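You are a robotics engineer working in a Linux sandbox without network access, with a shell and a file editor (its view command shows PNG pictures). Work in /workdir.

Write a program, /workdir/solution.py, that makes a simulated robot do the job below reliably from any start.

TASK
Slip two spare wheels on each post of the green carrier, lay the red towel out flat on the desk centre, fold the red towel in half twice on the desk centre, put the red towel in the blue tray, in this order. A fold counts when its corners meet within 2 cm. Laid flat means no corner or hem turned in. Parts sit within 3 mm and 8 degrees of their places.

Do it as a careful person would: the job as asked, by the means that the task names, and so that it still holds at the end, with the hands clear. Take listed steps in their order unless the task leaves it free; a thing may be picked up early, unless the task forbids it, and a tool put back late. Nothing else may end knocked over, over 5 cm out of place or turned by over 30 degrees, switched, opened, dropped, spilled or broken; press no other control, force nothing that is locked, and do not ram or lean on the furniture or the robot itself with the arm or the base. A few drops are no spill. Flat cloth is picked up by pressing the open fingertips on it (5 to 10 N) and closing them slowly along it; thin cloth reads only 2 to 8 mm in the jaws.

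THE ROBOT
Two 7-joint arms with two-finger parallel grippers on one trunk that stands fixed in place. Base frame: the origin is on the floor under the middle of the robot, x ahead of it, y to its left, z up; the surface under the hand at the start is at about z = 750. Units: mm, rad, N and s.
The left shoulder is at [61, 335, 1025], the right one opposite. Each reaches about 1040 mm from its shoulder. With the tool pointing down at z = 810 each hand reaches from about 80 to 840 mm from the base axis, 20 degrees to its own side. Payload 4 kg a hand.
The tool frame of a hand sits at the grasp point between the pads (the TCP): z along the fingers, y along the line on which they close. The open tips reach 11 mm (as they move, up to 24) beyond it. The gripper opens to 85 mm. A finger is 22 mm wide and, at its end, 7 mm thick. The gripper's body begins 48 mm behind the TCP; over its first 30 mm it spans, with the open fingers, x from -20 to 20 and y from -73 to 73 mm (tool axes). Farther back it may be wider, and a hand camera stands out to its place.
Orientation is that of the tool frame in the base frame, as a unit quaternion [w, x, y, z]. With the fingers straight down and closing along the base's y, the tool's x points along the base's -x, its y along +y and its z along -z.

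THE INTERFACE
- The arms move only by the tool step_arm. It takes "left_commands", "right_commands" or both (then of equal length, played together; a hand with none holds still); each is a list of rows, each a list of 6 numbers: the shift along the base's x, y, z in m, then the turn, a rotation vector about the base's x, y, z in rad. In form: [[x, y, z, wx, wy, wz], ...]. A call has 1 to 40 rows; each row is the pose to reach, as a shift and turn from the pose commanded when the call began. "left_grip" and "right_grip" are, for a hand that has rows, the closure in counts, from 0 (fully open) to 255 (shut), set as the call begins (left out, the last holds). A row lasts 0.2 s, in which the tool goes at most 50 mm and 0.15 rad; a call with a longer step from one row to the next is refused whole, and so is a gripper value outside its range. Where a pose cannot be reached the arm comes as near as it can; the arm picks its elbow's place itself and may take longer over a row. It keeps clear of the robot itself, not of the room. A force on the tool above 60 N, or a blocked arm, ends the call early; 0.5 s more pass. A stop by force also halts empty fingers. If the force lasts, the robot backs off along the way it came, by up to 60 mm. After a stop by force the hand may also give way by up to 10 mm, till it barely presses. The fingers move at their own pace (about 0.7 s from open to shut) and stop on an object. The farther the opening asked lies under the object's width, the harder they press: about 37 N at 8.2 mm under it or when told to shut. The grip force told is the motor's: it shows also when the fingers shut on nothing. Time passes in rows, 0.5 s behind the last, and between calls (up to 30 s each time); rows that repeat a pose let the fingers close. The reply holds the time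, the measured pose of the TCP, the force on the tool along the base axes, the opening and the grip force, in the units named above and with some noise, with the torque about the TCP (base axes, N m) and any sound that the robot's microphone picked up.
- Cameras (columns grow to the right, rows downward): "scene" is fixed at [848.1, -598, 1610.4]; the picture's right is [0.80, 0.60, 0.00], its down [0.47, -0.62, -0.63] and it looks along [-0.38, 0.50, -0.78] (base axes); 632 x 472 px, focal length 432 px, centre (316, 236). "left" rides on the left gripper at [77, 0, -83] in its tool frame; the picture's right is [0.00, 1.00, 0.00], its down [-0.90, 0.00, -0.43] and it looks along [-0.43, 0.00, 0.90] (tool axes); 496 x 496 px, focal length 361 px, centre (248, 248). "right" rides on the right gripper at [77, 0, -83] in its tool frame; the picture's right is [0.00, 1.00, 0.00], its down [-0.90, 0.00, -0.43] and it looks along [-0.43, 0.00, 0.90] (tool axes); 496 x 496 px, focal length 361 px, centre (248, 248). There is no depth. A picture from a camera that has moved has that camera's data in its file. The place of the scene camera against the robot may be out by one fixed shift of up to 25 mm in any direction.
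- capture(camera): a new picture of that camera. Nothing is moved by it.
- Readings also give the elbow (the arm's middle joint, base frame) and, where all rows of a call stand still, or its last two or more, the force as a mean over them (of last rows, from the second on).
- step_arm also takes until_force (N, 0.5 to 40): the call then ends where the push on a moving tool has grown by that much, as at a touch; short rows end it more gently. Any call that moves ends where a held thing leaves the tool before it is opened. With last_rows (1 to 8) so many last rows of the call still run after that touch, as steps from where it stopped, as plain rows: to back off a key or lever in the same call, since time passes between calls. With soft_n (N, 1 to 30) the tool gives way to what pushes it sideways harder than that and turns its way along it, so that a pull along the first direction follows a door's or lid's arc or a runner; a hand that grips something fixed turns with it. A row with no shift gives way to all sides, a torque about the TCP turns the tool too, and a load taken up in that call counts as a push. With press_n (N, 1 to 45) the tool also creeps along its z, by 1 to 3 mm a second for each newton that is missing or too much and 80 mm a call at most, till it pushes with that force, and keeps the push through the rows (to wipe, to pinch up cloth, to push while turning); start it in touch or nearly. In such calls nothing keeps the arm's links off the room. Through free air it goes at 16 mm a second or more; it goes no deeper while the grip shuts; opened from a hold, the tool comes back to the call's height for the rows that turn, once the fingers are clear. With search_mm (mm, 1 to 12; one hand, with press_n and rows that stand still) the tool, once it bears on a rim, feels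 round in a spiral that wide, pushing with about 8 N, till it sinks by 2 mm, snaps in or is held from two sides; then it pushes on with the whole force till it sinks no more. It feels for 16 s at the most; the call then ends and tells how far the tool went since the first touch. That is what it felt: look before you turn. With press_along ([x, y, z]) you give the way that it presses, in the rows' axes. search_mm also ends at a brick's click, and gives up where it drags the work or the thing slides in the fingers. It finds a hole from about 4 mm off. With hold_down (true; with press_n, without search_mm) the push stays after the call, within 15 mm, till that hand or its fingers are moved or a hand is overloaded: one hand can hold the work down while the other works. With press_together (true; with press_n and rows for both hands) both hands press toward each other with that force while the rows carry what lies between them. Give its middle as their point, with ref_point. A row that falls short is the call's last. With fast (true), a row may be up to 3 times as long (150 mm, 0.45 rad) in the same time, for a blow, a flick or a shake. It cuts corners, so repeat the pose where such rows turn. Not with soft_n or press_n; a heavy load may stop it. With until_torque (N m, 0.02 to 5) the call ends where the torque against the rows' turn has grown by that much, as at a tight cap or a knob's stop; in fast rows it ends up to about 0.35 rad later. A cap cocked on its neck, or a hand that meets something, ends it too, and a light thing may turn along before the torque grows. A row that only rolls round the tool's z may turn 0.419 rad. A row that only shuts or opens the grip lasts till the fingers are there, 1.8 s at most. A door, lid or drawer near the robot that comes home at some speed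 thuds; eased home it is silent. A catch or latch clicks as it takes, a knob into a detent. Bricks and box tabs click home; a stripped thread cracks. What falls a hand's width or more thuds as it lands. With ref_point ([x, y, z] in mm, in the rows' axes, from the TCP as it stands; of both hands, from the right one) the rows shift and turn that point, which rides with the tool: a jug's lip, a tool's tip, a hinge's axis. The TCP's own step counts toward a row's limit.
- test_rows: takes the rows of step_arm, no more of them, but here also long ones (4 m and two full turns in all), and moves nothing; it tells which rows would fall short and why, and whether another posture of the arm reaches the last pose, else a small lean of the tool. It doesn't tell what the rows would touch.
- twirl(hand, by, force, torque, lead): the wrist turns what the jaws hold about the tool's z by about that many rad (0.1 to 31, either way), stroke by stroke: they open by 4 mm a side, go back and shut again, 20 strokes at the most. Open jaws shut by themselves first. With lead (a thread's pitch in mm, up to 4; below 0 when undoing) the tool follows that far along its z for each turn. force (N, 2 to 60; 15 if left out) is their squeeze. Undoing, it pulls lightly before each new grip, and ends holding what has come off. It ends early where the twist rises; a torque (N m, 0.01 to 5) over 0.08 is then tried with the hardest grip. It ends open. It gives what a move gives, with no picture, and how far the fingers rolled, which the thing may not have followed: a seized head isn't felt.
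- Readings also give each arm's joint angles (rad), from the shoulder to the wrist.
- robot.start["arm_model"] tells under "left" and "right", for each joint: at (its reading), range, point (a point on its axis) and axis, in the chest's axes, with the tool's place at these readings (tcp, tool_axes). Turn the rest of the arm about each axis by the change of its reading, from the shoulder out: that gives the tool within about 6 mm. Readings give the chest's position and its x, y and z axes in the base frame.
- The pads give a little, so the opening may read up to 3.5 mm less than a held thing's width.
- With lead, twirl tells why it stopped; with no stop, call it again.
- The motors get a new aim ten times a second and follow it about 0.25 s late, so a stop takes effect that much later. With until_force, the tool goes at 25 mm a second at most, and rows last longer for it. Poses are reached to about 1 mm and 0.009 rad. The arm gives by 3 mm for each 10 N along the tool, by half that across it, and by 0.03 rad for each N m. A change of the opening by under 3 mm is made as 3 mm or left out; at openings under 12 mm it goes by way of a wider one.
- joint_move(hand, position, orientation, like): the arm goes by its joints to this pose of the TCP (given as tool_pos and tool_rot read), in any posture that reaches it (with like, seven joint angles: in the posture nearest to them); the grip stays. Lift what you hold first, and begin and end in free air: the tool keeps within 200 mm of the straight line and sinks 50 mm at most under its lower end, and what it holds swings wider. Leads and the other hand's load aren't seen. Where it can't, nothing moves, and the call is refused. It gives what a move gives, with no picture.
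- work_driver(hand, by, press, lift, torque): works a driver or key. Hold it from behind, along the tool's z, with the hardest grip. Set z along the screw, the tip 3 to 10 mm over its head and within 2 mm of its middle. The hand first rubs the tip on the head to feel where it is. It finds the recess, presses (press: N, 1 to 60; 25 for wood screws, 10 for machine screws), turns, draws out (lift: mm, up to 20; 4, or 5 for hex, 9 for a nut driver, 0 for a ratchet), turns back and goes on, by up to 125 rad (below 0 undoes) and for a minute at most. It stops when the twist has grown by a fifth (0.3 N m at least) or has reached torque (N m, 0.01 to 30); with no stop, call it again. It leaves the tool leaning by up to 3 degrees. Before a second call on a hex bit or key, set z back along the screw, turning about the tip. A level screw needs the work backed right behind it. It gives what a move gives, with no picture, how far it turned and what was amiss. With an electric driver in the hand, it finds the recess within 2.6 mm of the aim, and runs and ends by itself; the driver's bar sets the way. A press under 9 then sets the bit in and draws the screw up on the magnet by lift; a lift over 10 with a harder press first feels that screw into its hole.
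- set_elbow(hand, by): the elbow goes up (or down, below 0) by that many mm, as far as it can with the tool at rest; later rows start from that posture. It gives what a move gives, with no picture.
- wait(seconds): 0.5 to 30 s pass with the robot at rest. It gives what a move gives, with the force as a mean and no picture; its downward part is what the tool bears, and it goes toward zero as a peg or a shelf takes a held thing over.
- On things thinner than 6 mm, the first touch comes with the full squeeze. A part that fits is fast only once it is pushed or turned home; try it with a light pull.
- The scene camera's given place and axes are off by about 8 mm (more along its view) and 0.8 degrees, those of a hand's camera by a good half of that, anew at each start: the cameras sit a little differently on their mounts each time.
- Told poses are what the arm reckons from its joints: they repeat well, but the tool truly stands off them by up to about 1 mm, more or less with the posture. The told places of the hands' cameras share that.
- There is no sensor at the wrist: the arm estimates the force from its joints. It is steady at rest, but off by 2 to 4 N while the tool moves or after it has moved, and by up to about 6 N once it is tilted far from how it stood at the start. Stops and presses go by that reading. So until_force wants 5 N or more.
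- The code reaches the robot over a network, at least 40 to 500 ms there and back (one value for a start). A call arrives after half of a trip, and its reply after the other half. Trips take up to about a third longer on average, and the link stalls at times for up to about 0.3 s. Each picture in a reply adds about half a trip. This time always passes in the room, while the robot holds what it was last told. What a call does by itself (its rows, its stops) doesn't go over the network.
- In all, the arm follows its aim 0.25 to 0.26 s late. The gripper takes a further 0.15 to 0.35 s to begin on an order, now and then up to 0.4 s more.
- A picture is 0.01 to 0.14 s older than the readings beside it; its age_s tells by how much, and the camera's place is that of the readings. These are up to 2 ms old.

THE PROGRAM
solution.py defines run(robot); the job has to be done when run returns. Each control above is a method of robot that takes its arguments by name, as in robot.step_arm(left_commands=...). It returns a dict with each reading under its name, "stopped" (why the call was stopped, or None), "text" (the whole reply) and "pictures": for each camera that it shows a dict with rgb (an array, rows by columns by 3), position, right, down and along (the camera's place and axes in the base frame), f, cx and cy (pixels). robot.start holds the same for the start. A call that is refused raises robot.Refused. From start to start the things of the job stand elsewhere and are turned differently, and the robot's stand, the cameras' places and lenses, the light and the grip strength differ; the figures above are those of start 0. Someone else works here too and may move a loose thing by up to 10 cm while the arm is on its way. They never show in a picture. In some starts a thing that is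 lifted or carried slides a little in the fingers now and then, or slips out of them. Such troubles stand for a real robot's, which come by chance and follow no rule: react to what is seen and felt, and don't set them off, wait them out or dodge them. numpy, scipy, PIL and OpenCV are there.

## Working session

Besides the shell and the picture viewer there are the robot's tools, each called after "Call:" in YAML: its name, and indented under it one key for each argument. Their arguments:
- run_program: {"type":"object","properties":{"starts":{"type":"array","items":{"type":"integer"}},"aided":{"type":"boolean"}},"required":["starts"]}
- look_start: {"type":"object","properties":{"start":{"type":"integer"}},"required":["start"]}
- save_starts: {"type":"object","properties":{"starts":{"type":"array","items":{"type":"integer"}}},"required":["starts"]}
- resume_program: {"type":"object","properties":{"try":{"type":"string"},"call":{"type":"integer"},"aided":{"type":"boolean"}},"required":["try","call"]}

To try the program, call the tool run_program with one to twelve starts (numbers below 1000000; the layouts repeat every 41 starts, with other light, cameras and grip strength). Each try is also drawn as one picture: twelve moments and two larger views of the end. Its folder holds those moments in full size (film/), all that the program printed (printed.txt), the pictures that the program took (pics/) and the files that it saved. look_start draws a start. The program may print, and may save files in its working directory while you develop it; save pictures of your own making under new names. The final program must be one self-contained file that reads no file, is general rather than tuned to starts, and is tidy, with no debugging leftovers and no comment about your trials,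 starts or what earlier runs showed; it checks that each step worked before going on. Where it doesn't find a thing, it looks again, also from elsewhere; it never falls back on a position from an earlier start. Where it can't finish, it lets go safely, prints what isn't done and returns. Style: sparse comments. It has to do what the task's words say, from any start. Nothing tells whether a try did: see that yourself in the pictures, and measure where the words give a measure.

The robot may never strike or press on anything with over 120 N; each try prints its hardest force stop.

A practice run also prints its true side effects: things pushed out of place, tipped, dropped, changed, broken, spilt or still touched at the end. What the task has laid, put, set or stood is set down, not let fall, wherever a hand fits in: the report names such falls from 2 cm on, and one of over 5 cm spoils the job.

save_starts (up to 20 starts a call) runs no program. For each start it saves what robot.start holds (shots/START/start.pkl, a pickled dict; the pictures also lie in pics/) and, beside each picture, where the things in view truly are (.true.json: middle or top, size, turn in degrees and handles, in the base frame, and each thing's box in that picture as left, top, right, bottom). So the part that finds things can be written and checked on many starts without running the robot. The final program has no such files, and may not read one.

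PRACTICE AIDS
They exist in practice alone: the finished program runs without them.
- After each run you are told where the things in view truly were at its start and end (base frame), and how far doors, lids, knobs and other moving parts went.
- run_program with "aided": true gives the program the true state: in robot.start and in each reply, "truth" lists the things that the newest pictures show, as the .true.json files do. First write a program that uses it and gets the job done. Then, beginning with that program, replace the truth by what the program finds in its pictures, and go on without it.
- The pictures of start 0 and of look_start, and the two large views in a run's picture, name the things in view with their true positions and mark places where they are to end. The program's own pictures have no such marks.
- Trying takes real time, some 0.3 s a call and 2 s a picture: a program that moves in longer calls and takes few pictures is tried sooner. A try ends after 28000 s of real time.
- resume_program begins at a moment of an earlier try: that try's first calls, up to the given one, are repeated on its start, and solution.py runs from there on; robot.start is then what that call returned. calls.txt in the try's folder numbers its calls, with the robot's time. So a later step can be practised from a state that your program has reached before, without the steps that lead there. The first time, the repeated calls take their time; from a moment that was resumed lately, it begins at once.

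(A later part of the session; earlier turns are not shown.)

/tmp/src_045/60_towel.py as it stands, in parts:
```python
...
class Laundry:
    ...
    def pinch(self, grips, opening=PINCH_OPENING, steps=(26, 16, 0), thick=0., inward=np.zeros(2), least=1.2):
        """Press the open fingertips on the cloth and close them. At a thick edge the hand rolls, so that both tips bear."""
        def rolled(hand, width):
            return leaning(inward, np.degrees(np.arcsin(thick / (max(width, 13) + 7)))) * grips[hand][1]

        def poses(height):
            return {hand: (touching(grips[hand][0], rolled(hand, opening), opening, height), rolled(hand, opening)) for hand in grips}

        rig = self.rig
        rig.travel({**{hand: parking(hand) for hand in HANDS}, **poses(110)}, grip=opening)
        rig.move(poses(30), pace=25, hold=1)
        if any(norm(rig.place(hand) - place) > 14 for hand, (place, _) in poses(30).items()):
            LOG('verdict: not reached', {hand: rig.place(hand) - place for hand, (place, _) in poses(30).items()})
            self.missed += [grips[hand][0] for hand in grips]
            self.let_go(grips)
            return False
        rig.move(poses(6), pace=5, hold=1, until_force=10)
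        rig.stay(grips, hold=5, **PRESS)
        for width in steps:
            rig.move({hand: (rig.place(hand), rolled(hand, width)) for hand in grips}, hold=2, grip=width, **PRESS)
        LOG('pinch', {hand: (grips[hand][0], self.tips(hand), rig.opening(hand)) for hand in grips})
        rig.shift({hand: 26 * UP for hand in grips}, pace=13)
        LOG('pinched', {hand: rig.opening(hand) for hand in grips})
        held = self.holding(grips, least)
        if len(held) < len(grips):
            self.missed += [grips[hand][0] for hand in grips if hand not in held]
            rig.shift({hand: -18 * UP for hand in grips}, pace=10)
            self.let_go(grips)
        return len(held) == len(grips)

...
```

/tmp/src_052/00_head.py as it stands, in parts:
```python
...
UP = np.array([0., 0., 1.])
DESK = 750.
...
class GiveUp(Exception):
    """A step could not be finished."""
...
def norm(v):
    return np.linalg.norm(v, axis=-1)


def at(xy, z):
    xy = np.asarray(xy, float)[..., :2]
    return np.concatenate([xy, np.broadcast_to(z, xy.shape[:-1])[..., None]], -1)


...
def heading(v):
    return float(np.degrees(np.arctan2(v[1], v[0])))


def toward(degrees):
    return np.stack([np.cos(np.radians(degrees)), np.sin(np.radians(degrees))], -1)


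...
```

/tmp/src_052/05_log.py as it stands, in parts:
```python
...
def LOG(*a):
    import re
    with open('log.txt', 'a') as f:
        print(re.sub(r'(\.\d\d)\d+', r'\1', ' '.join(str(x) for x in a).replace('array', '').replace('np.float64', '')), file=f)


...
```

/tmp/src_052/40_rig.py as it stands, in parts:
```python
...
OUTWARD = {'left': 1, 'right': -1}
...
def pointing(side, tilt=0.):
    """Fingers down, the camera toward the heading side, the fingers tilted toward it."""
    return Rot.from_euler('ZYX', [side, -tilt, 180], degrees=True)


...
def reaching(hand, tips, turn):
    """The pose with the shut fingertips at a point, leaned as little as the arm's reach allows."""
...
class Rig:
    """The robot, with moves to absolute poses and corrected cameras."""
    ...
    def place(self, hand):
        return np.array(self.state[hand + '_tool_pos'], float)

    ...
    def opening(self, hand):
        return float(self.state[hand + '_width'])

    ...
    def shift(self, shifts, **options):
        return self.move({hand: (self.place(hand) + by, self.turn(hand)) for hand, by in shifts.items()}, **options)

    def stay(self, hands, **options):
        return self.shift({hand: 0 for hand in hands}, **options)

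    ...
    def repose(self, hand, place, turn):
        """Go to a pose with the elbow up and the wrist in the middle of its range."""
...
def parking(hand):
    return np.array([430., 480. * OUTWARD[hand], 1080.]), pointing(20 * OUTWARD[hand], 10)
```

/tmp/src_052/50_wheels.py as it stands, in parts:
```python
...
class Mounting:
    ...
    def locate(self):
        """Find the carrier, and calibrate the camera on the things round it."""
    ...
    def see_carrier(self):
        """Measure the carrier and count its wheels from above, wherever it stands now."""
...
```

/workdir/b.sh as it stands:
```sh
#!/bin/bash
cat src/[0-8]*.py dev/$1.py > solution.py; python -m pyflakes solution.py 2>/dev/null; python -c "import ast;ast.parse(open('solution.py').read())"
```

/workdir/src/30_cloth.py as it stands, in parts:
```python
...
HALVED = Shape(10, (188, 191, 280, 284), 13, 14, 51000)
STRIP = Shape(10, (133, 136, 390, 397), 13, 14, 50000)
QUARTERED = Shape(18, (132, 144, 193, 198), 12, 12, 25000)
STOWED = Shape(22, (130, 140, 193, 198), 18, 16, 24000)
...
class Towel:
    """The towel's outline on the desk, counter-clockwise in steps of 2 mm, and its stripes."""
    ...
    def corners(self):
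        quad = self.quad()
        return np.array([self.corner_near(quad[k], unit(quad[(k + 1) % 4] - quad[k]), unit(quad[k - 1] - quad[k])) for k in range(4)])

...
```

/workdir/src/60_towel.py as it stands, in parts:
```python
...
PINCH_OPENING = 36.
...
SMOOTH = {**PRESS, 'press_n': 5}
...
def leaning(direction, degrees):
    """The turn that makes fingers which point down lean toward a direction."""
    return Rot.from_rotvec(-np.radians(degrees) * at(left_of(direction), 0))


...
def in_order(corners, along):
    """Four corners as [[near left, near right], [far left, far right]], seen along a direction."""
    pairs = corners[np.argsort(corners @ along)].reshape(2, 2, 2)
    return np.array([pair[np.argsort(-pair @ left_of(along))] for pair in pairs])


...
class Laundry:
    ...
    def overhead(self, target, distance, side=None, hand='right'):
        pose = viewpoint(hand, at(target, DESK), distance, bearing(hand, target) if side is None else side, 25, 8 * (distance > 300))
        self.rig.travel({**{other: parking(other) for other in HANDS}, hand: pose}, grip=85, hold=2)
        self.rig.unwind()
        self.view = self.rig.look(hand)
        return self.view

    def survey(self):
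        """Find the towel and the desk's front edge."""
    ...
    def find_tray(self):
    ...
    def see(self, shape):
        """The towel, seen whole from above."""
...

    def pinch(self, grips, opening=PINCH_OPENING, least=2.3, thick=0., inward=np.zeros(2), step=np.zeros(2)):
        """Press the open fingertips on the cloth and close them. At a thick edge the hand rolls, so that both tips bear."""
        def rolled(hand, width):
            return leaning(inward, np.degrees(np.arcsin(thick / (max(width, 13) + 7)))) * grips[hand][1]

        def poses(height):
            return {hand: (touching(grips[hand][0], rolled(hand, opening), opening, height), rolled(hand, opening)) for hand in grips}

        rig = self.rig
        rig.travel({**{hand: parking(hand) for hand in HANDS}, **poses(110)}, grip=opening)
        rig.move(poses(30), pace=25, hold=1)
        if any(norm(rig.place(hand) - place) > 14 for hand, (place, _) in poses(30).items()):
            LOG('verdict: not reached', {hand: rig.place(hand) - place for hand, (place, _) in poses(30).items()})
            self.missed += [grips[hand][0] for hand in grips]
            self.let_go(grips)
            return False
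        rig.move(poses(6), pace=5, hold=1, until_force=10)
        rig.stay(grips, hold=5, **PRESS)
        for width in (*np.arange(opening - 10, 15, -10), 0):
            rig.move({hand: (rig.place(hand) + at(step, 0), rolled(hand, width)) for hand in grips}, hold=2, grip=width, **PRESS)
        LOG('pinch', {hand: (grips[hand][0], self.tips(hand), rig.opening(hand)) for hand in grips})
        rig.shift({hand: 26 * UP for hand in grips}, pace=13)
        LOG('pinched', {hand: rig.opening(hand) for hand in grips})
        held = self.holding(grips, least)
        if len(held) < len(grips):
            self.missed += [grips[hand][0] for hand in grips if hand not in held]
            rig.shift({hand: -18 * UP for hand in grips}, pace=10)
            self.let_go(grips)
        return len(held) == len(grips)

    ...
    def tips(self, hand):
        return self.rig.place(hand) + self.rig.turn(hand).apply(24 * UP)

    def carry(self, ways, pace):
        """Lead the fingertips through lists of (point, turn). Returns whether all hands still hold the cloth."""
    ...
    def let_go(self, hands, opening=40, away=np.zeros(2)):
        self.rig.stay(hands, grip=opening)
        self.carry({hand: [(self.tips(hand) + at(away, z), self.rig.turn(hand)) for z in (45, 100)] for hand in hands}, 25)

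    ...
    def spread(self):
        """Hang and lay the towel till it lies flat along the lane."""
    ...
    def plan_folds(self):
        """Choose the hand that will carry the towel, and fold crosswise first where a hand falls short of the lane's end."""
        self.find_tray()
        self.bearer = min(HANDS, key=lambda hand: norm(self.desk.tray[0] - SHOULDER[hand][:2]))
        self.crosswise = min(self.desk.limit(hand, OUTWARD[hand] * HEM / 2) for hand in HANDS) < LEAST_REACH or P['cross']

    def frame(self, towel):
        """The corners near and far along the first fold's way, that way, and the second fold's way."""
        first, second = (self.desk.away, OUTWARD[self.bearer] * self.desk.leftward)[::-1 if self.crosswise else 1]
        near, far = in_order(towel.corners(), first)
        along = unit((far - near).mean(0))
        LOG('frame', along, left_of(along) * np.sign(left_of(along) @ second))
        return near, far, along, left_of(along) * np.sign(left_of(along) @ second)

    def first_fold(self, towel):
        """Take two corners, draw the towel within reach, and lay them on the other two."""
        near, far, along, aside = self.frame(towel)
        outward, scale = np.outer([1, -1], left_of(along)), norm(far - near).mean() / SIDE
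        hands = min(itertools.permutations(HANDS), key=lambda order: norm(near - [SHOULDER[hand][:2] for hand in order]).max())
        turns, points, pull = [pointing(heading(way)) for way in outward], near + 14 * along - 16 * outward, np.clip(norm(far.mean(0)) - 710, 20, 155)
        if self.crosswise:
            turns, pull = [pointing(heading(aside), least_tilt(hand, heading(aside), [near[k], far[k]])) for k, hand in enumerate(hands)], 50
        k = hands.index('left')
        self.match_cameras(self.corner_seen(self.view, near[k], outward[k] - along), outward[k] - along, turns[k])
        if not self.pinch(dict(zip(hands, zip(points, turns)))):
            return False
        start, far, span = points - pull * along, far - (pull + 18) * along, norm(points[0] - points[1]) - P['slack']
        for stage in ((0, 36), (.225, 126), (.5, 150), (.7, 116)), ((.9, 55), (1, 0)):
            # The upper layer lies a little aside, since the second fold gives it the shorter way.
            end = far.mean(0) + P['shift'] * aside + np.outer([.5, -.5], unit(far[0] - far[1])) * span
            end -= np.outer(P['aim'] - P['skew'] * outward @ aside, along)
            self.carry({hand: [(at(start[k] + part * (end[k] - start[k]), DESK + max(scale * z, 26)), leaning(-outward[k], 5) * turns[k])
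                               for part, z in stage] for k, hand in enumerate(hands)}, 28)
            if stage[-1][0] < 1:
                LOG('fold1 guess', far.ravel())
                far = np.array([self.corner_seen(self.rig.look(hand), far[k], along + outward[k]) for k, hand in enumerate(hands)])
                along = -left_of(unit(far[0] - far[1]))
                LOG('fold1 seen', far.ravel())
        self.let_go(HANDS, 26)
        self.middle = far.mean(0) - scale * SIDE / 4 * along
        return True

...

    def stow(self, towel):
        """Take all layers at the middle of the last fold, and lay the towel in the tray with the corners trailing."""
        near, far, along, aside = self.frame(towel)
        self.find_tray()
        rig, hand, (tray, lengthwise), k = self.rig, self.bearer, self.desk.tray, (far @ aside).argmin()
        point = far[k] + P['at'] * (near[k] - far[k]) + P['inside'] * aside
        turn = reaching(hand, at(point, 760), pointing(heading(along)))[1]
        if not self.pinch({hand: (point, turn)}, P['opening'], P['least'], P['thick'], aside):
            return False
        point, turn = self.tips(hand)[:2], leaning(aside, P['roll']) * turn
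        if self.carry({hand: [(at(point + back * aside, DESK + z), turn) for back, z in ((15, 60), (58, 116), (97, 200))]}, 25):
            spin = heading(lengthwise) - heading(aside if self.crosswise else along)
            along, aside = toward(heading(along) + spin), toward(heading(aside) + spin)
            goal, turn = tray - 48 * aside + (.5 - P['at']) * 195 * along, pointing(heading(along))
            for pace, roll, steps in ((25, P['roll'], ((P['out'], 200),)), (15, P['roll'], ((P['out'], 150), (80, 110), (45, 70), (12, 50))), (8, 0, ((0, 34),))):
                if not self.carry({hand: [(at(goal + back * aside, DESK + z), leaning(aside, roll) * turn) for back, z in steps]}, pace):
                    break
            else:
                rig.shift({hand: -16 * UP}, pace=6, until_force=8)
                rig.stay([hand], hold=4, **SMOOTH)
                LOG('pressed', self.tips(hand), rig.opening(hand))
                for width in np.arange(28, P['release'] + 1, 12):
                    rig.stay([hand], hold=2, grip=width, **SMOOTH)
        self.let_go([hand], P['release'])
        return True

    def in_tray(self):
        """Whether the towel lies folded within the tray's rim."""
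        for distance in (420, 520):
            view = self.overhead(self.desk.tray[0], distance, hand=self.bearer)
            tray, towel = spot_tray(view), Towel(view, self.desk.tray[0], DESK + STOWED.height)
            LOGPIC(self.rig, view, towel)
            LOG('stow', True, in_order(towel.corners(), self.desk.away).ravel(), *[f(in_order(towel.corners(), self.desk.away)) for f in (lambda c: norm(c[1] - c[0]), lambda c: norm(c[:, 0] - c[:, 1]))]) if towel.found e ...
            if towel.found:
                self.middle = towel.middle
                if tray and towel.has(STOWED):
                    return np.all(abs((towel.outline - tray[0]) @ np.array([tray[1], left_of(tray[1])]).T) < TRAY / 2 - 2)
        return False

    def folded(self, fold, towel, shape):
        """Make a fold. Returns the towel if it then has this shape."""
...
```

View /workdir/runs/054_start20/film.png

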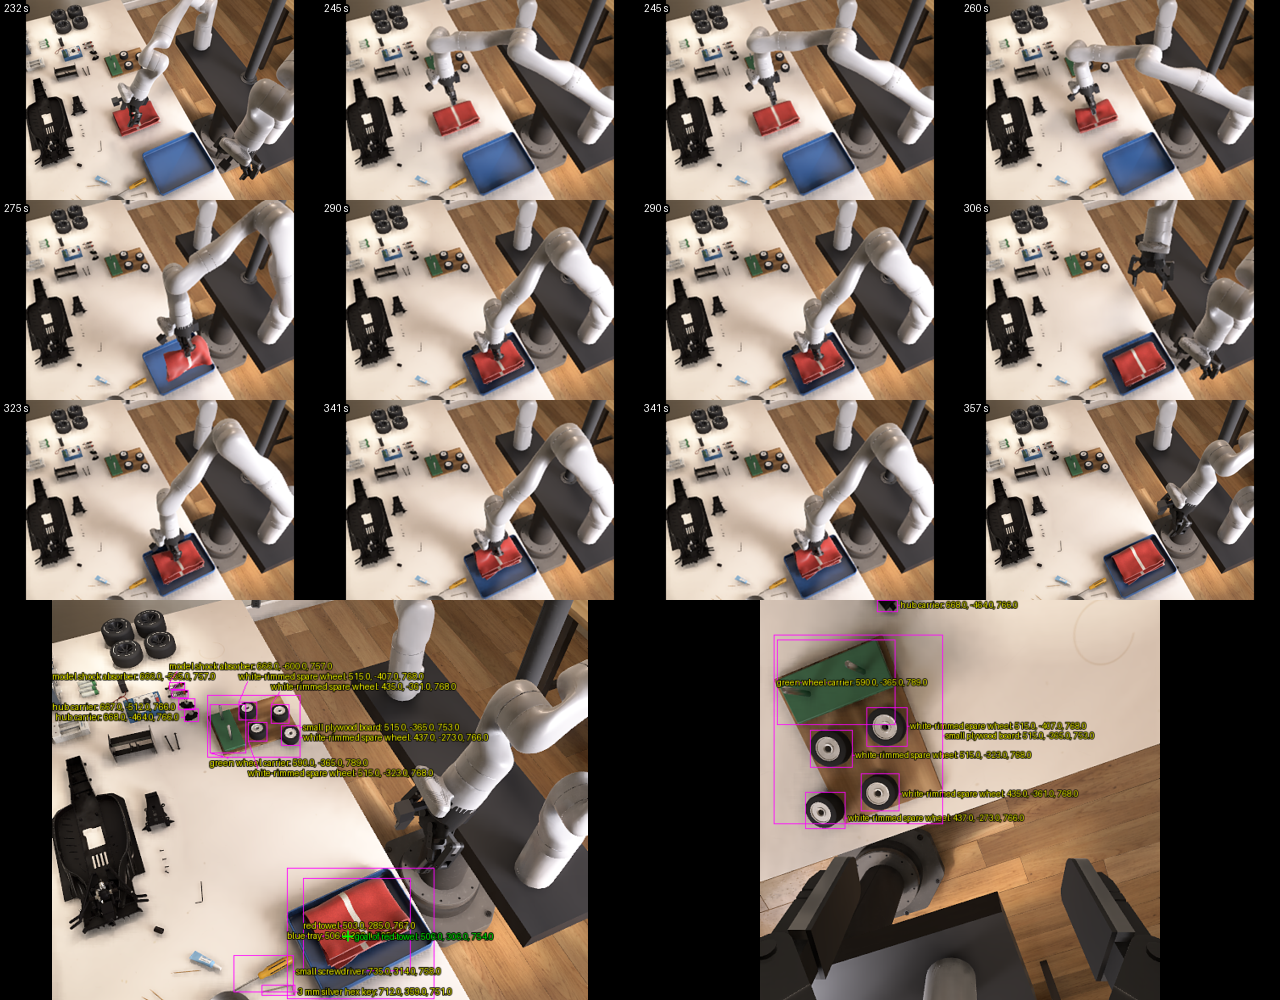

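```bash
cd /workdir; for r in 047 048 049 050; do echo RUN $r; grep -m1 '^P = ' runs/${r}_start*/solution.py | head -1 | cut -d: -f2; python dev/sum.py $r 2>/dev/null | grep -E 'seco MAX|f1 t' | cut -c1-100; done | head -120
```

```text
RUN 047
P = {}
RUN 048
P = dict(a=32, b=58, aim=33, skew=3, shift=11, fore=13, over=47, back=50)
RUN 049
P = dict(a=32, b=58, aim=33, skew=3, shift=11, fore=13, over=47, back=50)
RUN 050
P = dict(a=32, b=58, aim=33, skew=3, shift=11, fore=13, over=45, back=50, slack=3, cross=False, roll=0, w=76)
   f1 target [5,-3] source [4,16] jaws 4 4 dims [199,197,277,270]
   seco MAX 20 jaws 6 8 L2,L3,top [[5,-2],[15,-12],[11,-15]] z [4,9,13,28] dims [205,200,126,129]  F
   f1 target [1,-5] source [-2,17] jaws 4 4 dims [198,198,279,270]
   seco MAX 15 jaws 7 8 L2,L3,top [[0,-4],[8,-5],[4,-15]] z [3,9,13,22] dims [200,195,133,128]
   f1 target [3,-4] source [4,18] jaws 4 4 dims [185,182,277,271]
   seco MAX 26 jaws 6 12 L2,L3,top [[3,-4],[15,-19],[7,-25]] z [3,11,14,22] dims [194,202,132,136]  
   f1 target [0,12] source [7,13] jaws 4 5 dims [186,186,277,283]
   seco MAX 17 jaws 7 9 L2,L3,top [[1,13],[4,14],[1,-3]] z [3,9,17,23] dims [197,196,131,146]
   f1 target [2,-6] source [7,24] jaws 4 4 dims [187,178,277,273]
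   seco MAX 23 jaws 6 8 L2,L3,top [[2,-4],[13,-19],[7,-21]] z [3,12,14,25] dims [193,207,136,134]
   f1 target [1,-4] source [2,20] jaws 4 4 dims [186,185,278,270]
   f1 target [-3,-4] source [6,10] jaws 4 4 dims [390,403,138,132]
   seco MAX 17 jaws 12 L2,L3,top [[0,-4],[10,-12],[3,-17]] z [3,11,13,26] dims [192,184,140,146]  Fa
   f1 target [0,-1] source [-3,16] jaws 4 4 dims [185,182,278,270]
   seco MAX 13 jaws 7 9 L2,L3,top [[2,-1],[12,-6],[6,-11]] z [3,10,14,28] dims [196,204,133,128]
   f1 target [6,-8] source [0,16] jaws 4 4 dims [187,177,275,270]
   seco MAX 23 jaws 6 8 L2,L3,top [[6,-7],[19,-13],[14,-16]] z [3,11,16,27] dims [197,205,138,132]
   f1 target [-2,12] source [-3,16] jaws 4 4 dims [194,195,283,287]
   seco MAX 14 jaws 7 9 L2,L3,top [[-3,11],[9,5],[4,-1]] z [3,7,10,26] dims [205,193,135,141]
   f1 target [5,-3] source [3,11] jaws 5 4 dims [200,197,279,271]
   seco MAX 23 jaws 7 8 L2,L3,top [[5,-2],[9,4],[10,-19]] z [3,9,15,28] dims [203,196,132,144]
   f1 target [1,-4] source [2,16] jaws 4 4 dims [200,200,279,273]
   seco MAX 15 jaws 6 8 L2,L3,top [[0,-3],[9,-6],[7,-13]] z [3,8,14,31] dims [208,195,131,133]
   f1 target [0,-7] source [8,28] jaws 4 4 dims [186,170,276,272]  False
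   f1 target [-7,10] source [5,10] jaws 4 4 dims [187,185,279,284]
   seco MAX 15 jaws 11 8 L2,L3,top [[-6,10],[1,11],[-3,-4]] z [3,11,20,25] dims [193,196,136,147]
   f1 target [4,-5] source [1,18] jaws 4 4 dims [199,200,279,264]  False 
   f1 target [0,-1] source [3,6] jaws 4 4 dims [389,403,134,135]
   seco MAX 27 jaws 6 L2,L3,top [[2,-1],[15,-9],[15,-23]] z [4,10,11,18] dims [193,189,139,149]  Fal
   f1 target [0,-4] source [0,10] jaws 4 5 dims [390,399,131,130]
   seco MAX 22 jaws 8 L2,L3,top [[2,-4],[19,-11],[14,-16]] z [3,10,15,24] dims [185,180,144,150]  Fa
   f1 target [3,-4] source [-1,14] jaws 4 4 dims [185,184,277,272]
   seco MAX 15 jaws 7 8 L2,L3,top [[4,-2],[12,2],[10,-11]] z [3,9,14,28] dims [198,203,135,129]
   f1 target [3,-16] source [-20,18] jaws 4 3 dims [396,393,140,138]
   seco MAX 32 jaws 7 L2,L3,top [[4,-17],[-20,4],[8,-10]] z [5,11,12,17] dims [182,185,153,143]  Fal
   f1 target [-14,-9] source [-31,12] jaws 4 3 dims [400,392,149,135]
   seco MAX 37 jaws 7 L2,L3,top [[-14,-10],[-25,-6],[10,-20]] z [7,11,19,9] dims [191,196,155,143]
   f1 target [0,-5] source [0,12] jaws 5 4 dims [184,185,279,272]
   seco MAX 18 jaws 7 10 L2,L3,top [[0,-2],[8,-4],[4,-18]] z [3,10,18,34] dims [200,203,134,134]
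   f1 target [-3,10] source [5,14] jaws 4 4 dims [185,188,280,285]
   seco MAX 18 jaws 7 9 L2,L3,top [[-3,11],[3,6],[-3,-7]] z [3,10,18,32] dims [199,199,132,143]
   f1 target [-26,-4] source [-8,13] jaws 4 4 dims [397,409,135,137]
   seco MAX 27 jaws 12 L2,L3,top [[-17,0],[1,20],[8,4]] z [3,8,3,12] dims [202,202,152,133]  False
   f1 target [-23,-4] source [-18,10] jaws 3 4 dims [392,408,138,141]
   seco MAX 87 jaws 7 L2,L3,top [[-22,-7],[39,-12],[61,-34]] z [3,8,3,4] dims [175,231,153,224]  Fal
   f1 target [-34,-8] source [-28,15] jaws 4 3 dims [394,404,142,151]  False 
   f1 target [-9,1] source [-8,7] jaws 3 4 dims [408,393,136,136]
   seco MAX 23 jaws 8 L2,L3,top [[-9,1],[-6,5],[6,-14]] z [3,10,16,22] dims [187,200,143,139]
```

```bash
cd /workdir; python - <<'EOF'
s=open('src/60_towel.py').read()
a=s.index('    def stow(self, towel):'); b=s.index('    def in_tray(self):')
s=s[:a]+'''    def stow(self, towel):
        """Take all layers at the middle of the last fold, and lay the towel in the tray with the corners trailing."""
        def lead(origin, roll, pace, steps):
            return self.carry({hand: [(at(origin + back * depth / 137 * aside, DESK + 30 + rise * depth / 137), leaning(aside, roll) * turn)
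                                      for back, rise in steps]}, pace)

        near, far, along, aside = self.frame(towel)
        self.find_tray()
        rig, hand, (tray, lengthwise), k = self.rig, self.bearer, self.desk.tray, (far @ aside).argmin()
        point, depth = far[k] + P['at'] * (near[k] - far[k]) + P['inside'] * aside, norm(far[0] - far[1])
        turn = reaching(hand, at(point, 760), pointing(heading(along)))[1]
        if not self.pinch({hand: (point, turn)}, P['opening'], P['least'], P['thick'], aside):
            return False
        if lead(self.tips(hand)[:2], P['roll'], 25, ((15, 30), (58, 86), (97, 170))):
            spin = heading(lengthwise) - heading(aside if self.crosswise else along)
            along, aside = toward(heading(along) + spin), toward(heading(aside) + spin)
            goal, turn = tray - (depth / 2 - 20) * aside + (.5 - P['at']) * 195 * along, pointing(heading(along))
            e = P['extra']
            if (lead(goal, P['roll'], 25, ((90 + e, 170),)) and lead(goal, P['roll'], 15, ((90 + e, 120), (80 + e, 80), (45 + e, 40), (12 + e / 2, 20)))
                    and lead(goal, 0, 8, ((0, 4),))):
                rig.shift({hand: -20 * UP}, pace=6, until_force=8)
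                rig.stay([hand], hold=4, **SMOOTH)
                LOG('pressed', self.tips(hand), rig.opening(hand))
                for width in np.arange(28, P['release'] + 1, 12):
                    rig.stay([hand], hold=2, grip=width, **SMOOTH)
        self.let_go([hand], P['release'])
        return True

'''+s[b:]
s=s.replace("first, second = (self.desk.away, OUTWARD[self.bearer] * self.desk.leftward)[::-1 if self.crosswise else 1]","first, second = (self.desk.away, (1 if self.crosswise else -1) * OUTWARD[self.bearer] * self.desk.leftward)[::-1 if self.crosswise else 1]")
s=s.replace("def pinch(self, grips, opening=PINCH_OPENING, least=2.3, thick=0., inward=np.zeros(2), step=np.zeros(2)):","def pinch(self, grips, opening=PINCH_OPENING, least=2.3, thick=0., inward=np.zeros(2)):")
s=s.replace("rig.place(hand) + at(step, 0), rolled","rig.place(hand), rolled")
s=s.replace("""        if not self.pinch(dict(zip(hands, zip(points, turns)))):
            return False""","""        if not self.pinch(dict(zip(hands, zip(points, turns))), least=3.3):
            return False""")
open('src/60_towel.py','w').write(s)
EOF
cat > dev/r_cycle.py <<'EOF'
P = dict(aim=33, skew=3, shift=11, fore=13, over=46, back=50, slack=3, cross=False, at=.5, inside=25, opening=76, least=5, thick=12, roll=20, extra=0, release=76)


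def corners_now(rig):
    return next((np.array(t['own_corners']) for t in rig.state['truth'] if t['name'] == 'red towel'), np.zeros((4, 3)))


def close_up(self, towel, tag):
    near, far, along, aside = self.frame(towel)
    corner = far[(far @ aside).argmax()]
    self.overhead(corner - 10 * along - 5 * aside, 270, heading(along), self.bearer if tag == 'tray' else 'right')
    LOG('closeup', tag, corner)
    C = corners_now(self.rig)[:, :2]
    return norm(C[:, None] - C).max()


def run(robot):
    import os
    rng = np.random.default_rng(int.from_bytes(os.urandom(4), 'little'))
    rig = Rig(robot)
    rig.repose('left', *parking('left'))
    m = Mounting(rig)
    choose = Laundry.choose

    def capped(self, towel):
        if rig.state['clock'] > 720:
            raise GiveUp('time')
        return choose(self, towel)
    Laundry.choose = capped
    try:
        m.locate()
        m.see_carrier()
        self = Laundry(rig, m.carrier)
        self.survey()
        while rig.state['clock'] < 600:
            self.plan_folds()
            P.update([dict(shift=11, slack=3, skew=3, fore=13, over=46), dict(shift=7, slack=9, skew=2, fore=11, over=44)][rng.integers(2)])
            LOG('verdict', 'shift', P['shift'])
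            towel = self.folded(self.first_fold, self.spread(), STRIP if self.crosswise else HALVED)
            towel = towel and self.folded(self.second_fold, towel, QUARTERED)
            worst = close_up(self, towel, 'desk') if towel else 99
            for n in range(3):
                if worst > 28 or rig.state['clock'] > 850:
                    break
                pick = lambda *a: a[rng.integers(len(a))]
                P.update(pick(dict(inside=25, opening=76), dict(inside=15, opening=56)), at=pick(.36, .5), thick=pick(6, 12), roll=pick(0, 25), extra=pick(0, 20), release=pick(40, 76))
                LOG('verdict', {k: P[k] for k in ('at', 'inside', 'thick', 'roll', 'extra', 'release')})
                if n < 2:
                    near, far, along, aside = self.frame(towel)
                    tray, self.find_tray = self.desk.tray, lambda: None
                    self.desk.tray = np.mean([near, far], (0, 1)), aside if self.crosswise else along
                    ok = self.stow(towel)
                    self.desk.tray = tray
                    del self.find_tray
                    if ok:
                        towel = self.see(QUARTERED)
                        c = in_order(towel.corners(), self.desk.away)
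                        LOG('stow', True, c.ravel(), norm(c[1] - c[0]), norm(c[:, 0] - c[:, 1]))
                        C = corners_now(self.rig)[:, :2]
                        worst = norm(C[:, None] - C).max()
                else:
                    ok = self.stow(towel)
                    if ok:
                        self.in_tray()
                        close_up(self, Towel(self.view, self.desk.tray[0], DESK + STOWED.height), 'tray')
                if not ok:
                    LOG('stow', False)
                    break
    except GiveUp as e:
        print('Not done:', e)
    print('END', rig.state['clock'])
EOF
./b.sh r_cycle
```

```text
(no output)
```

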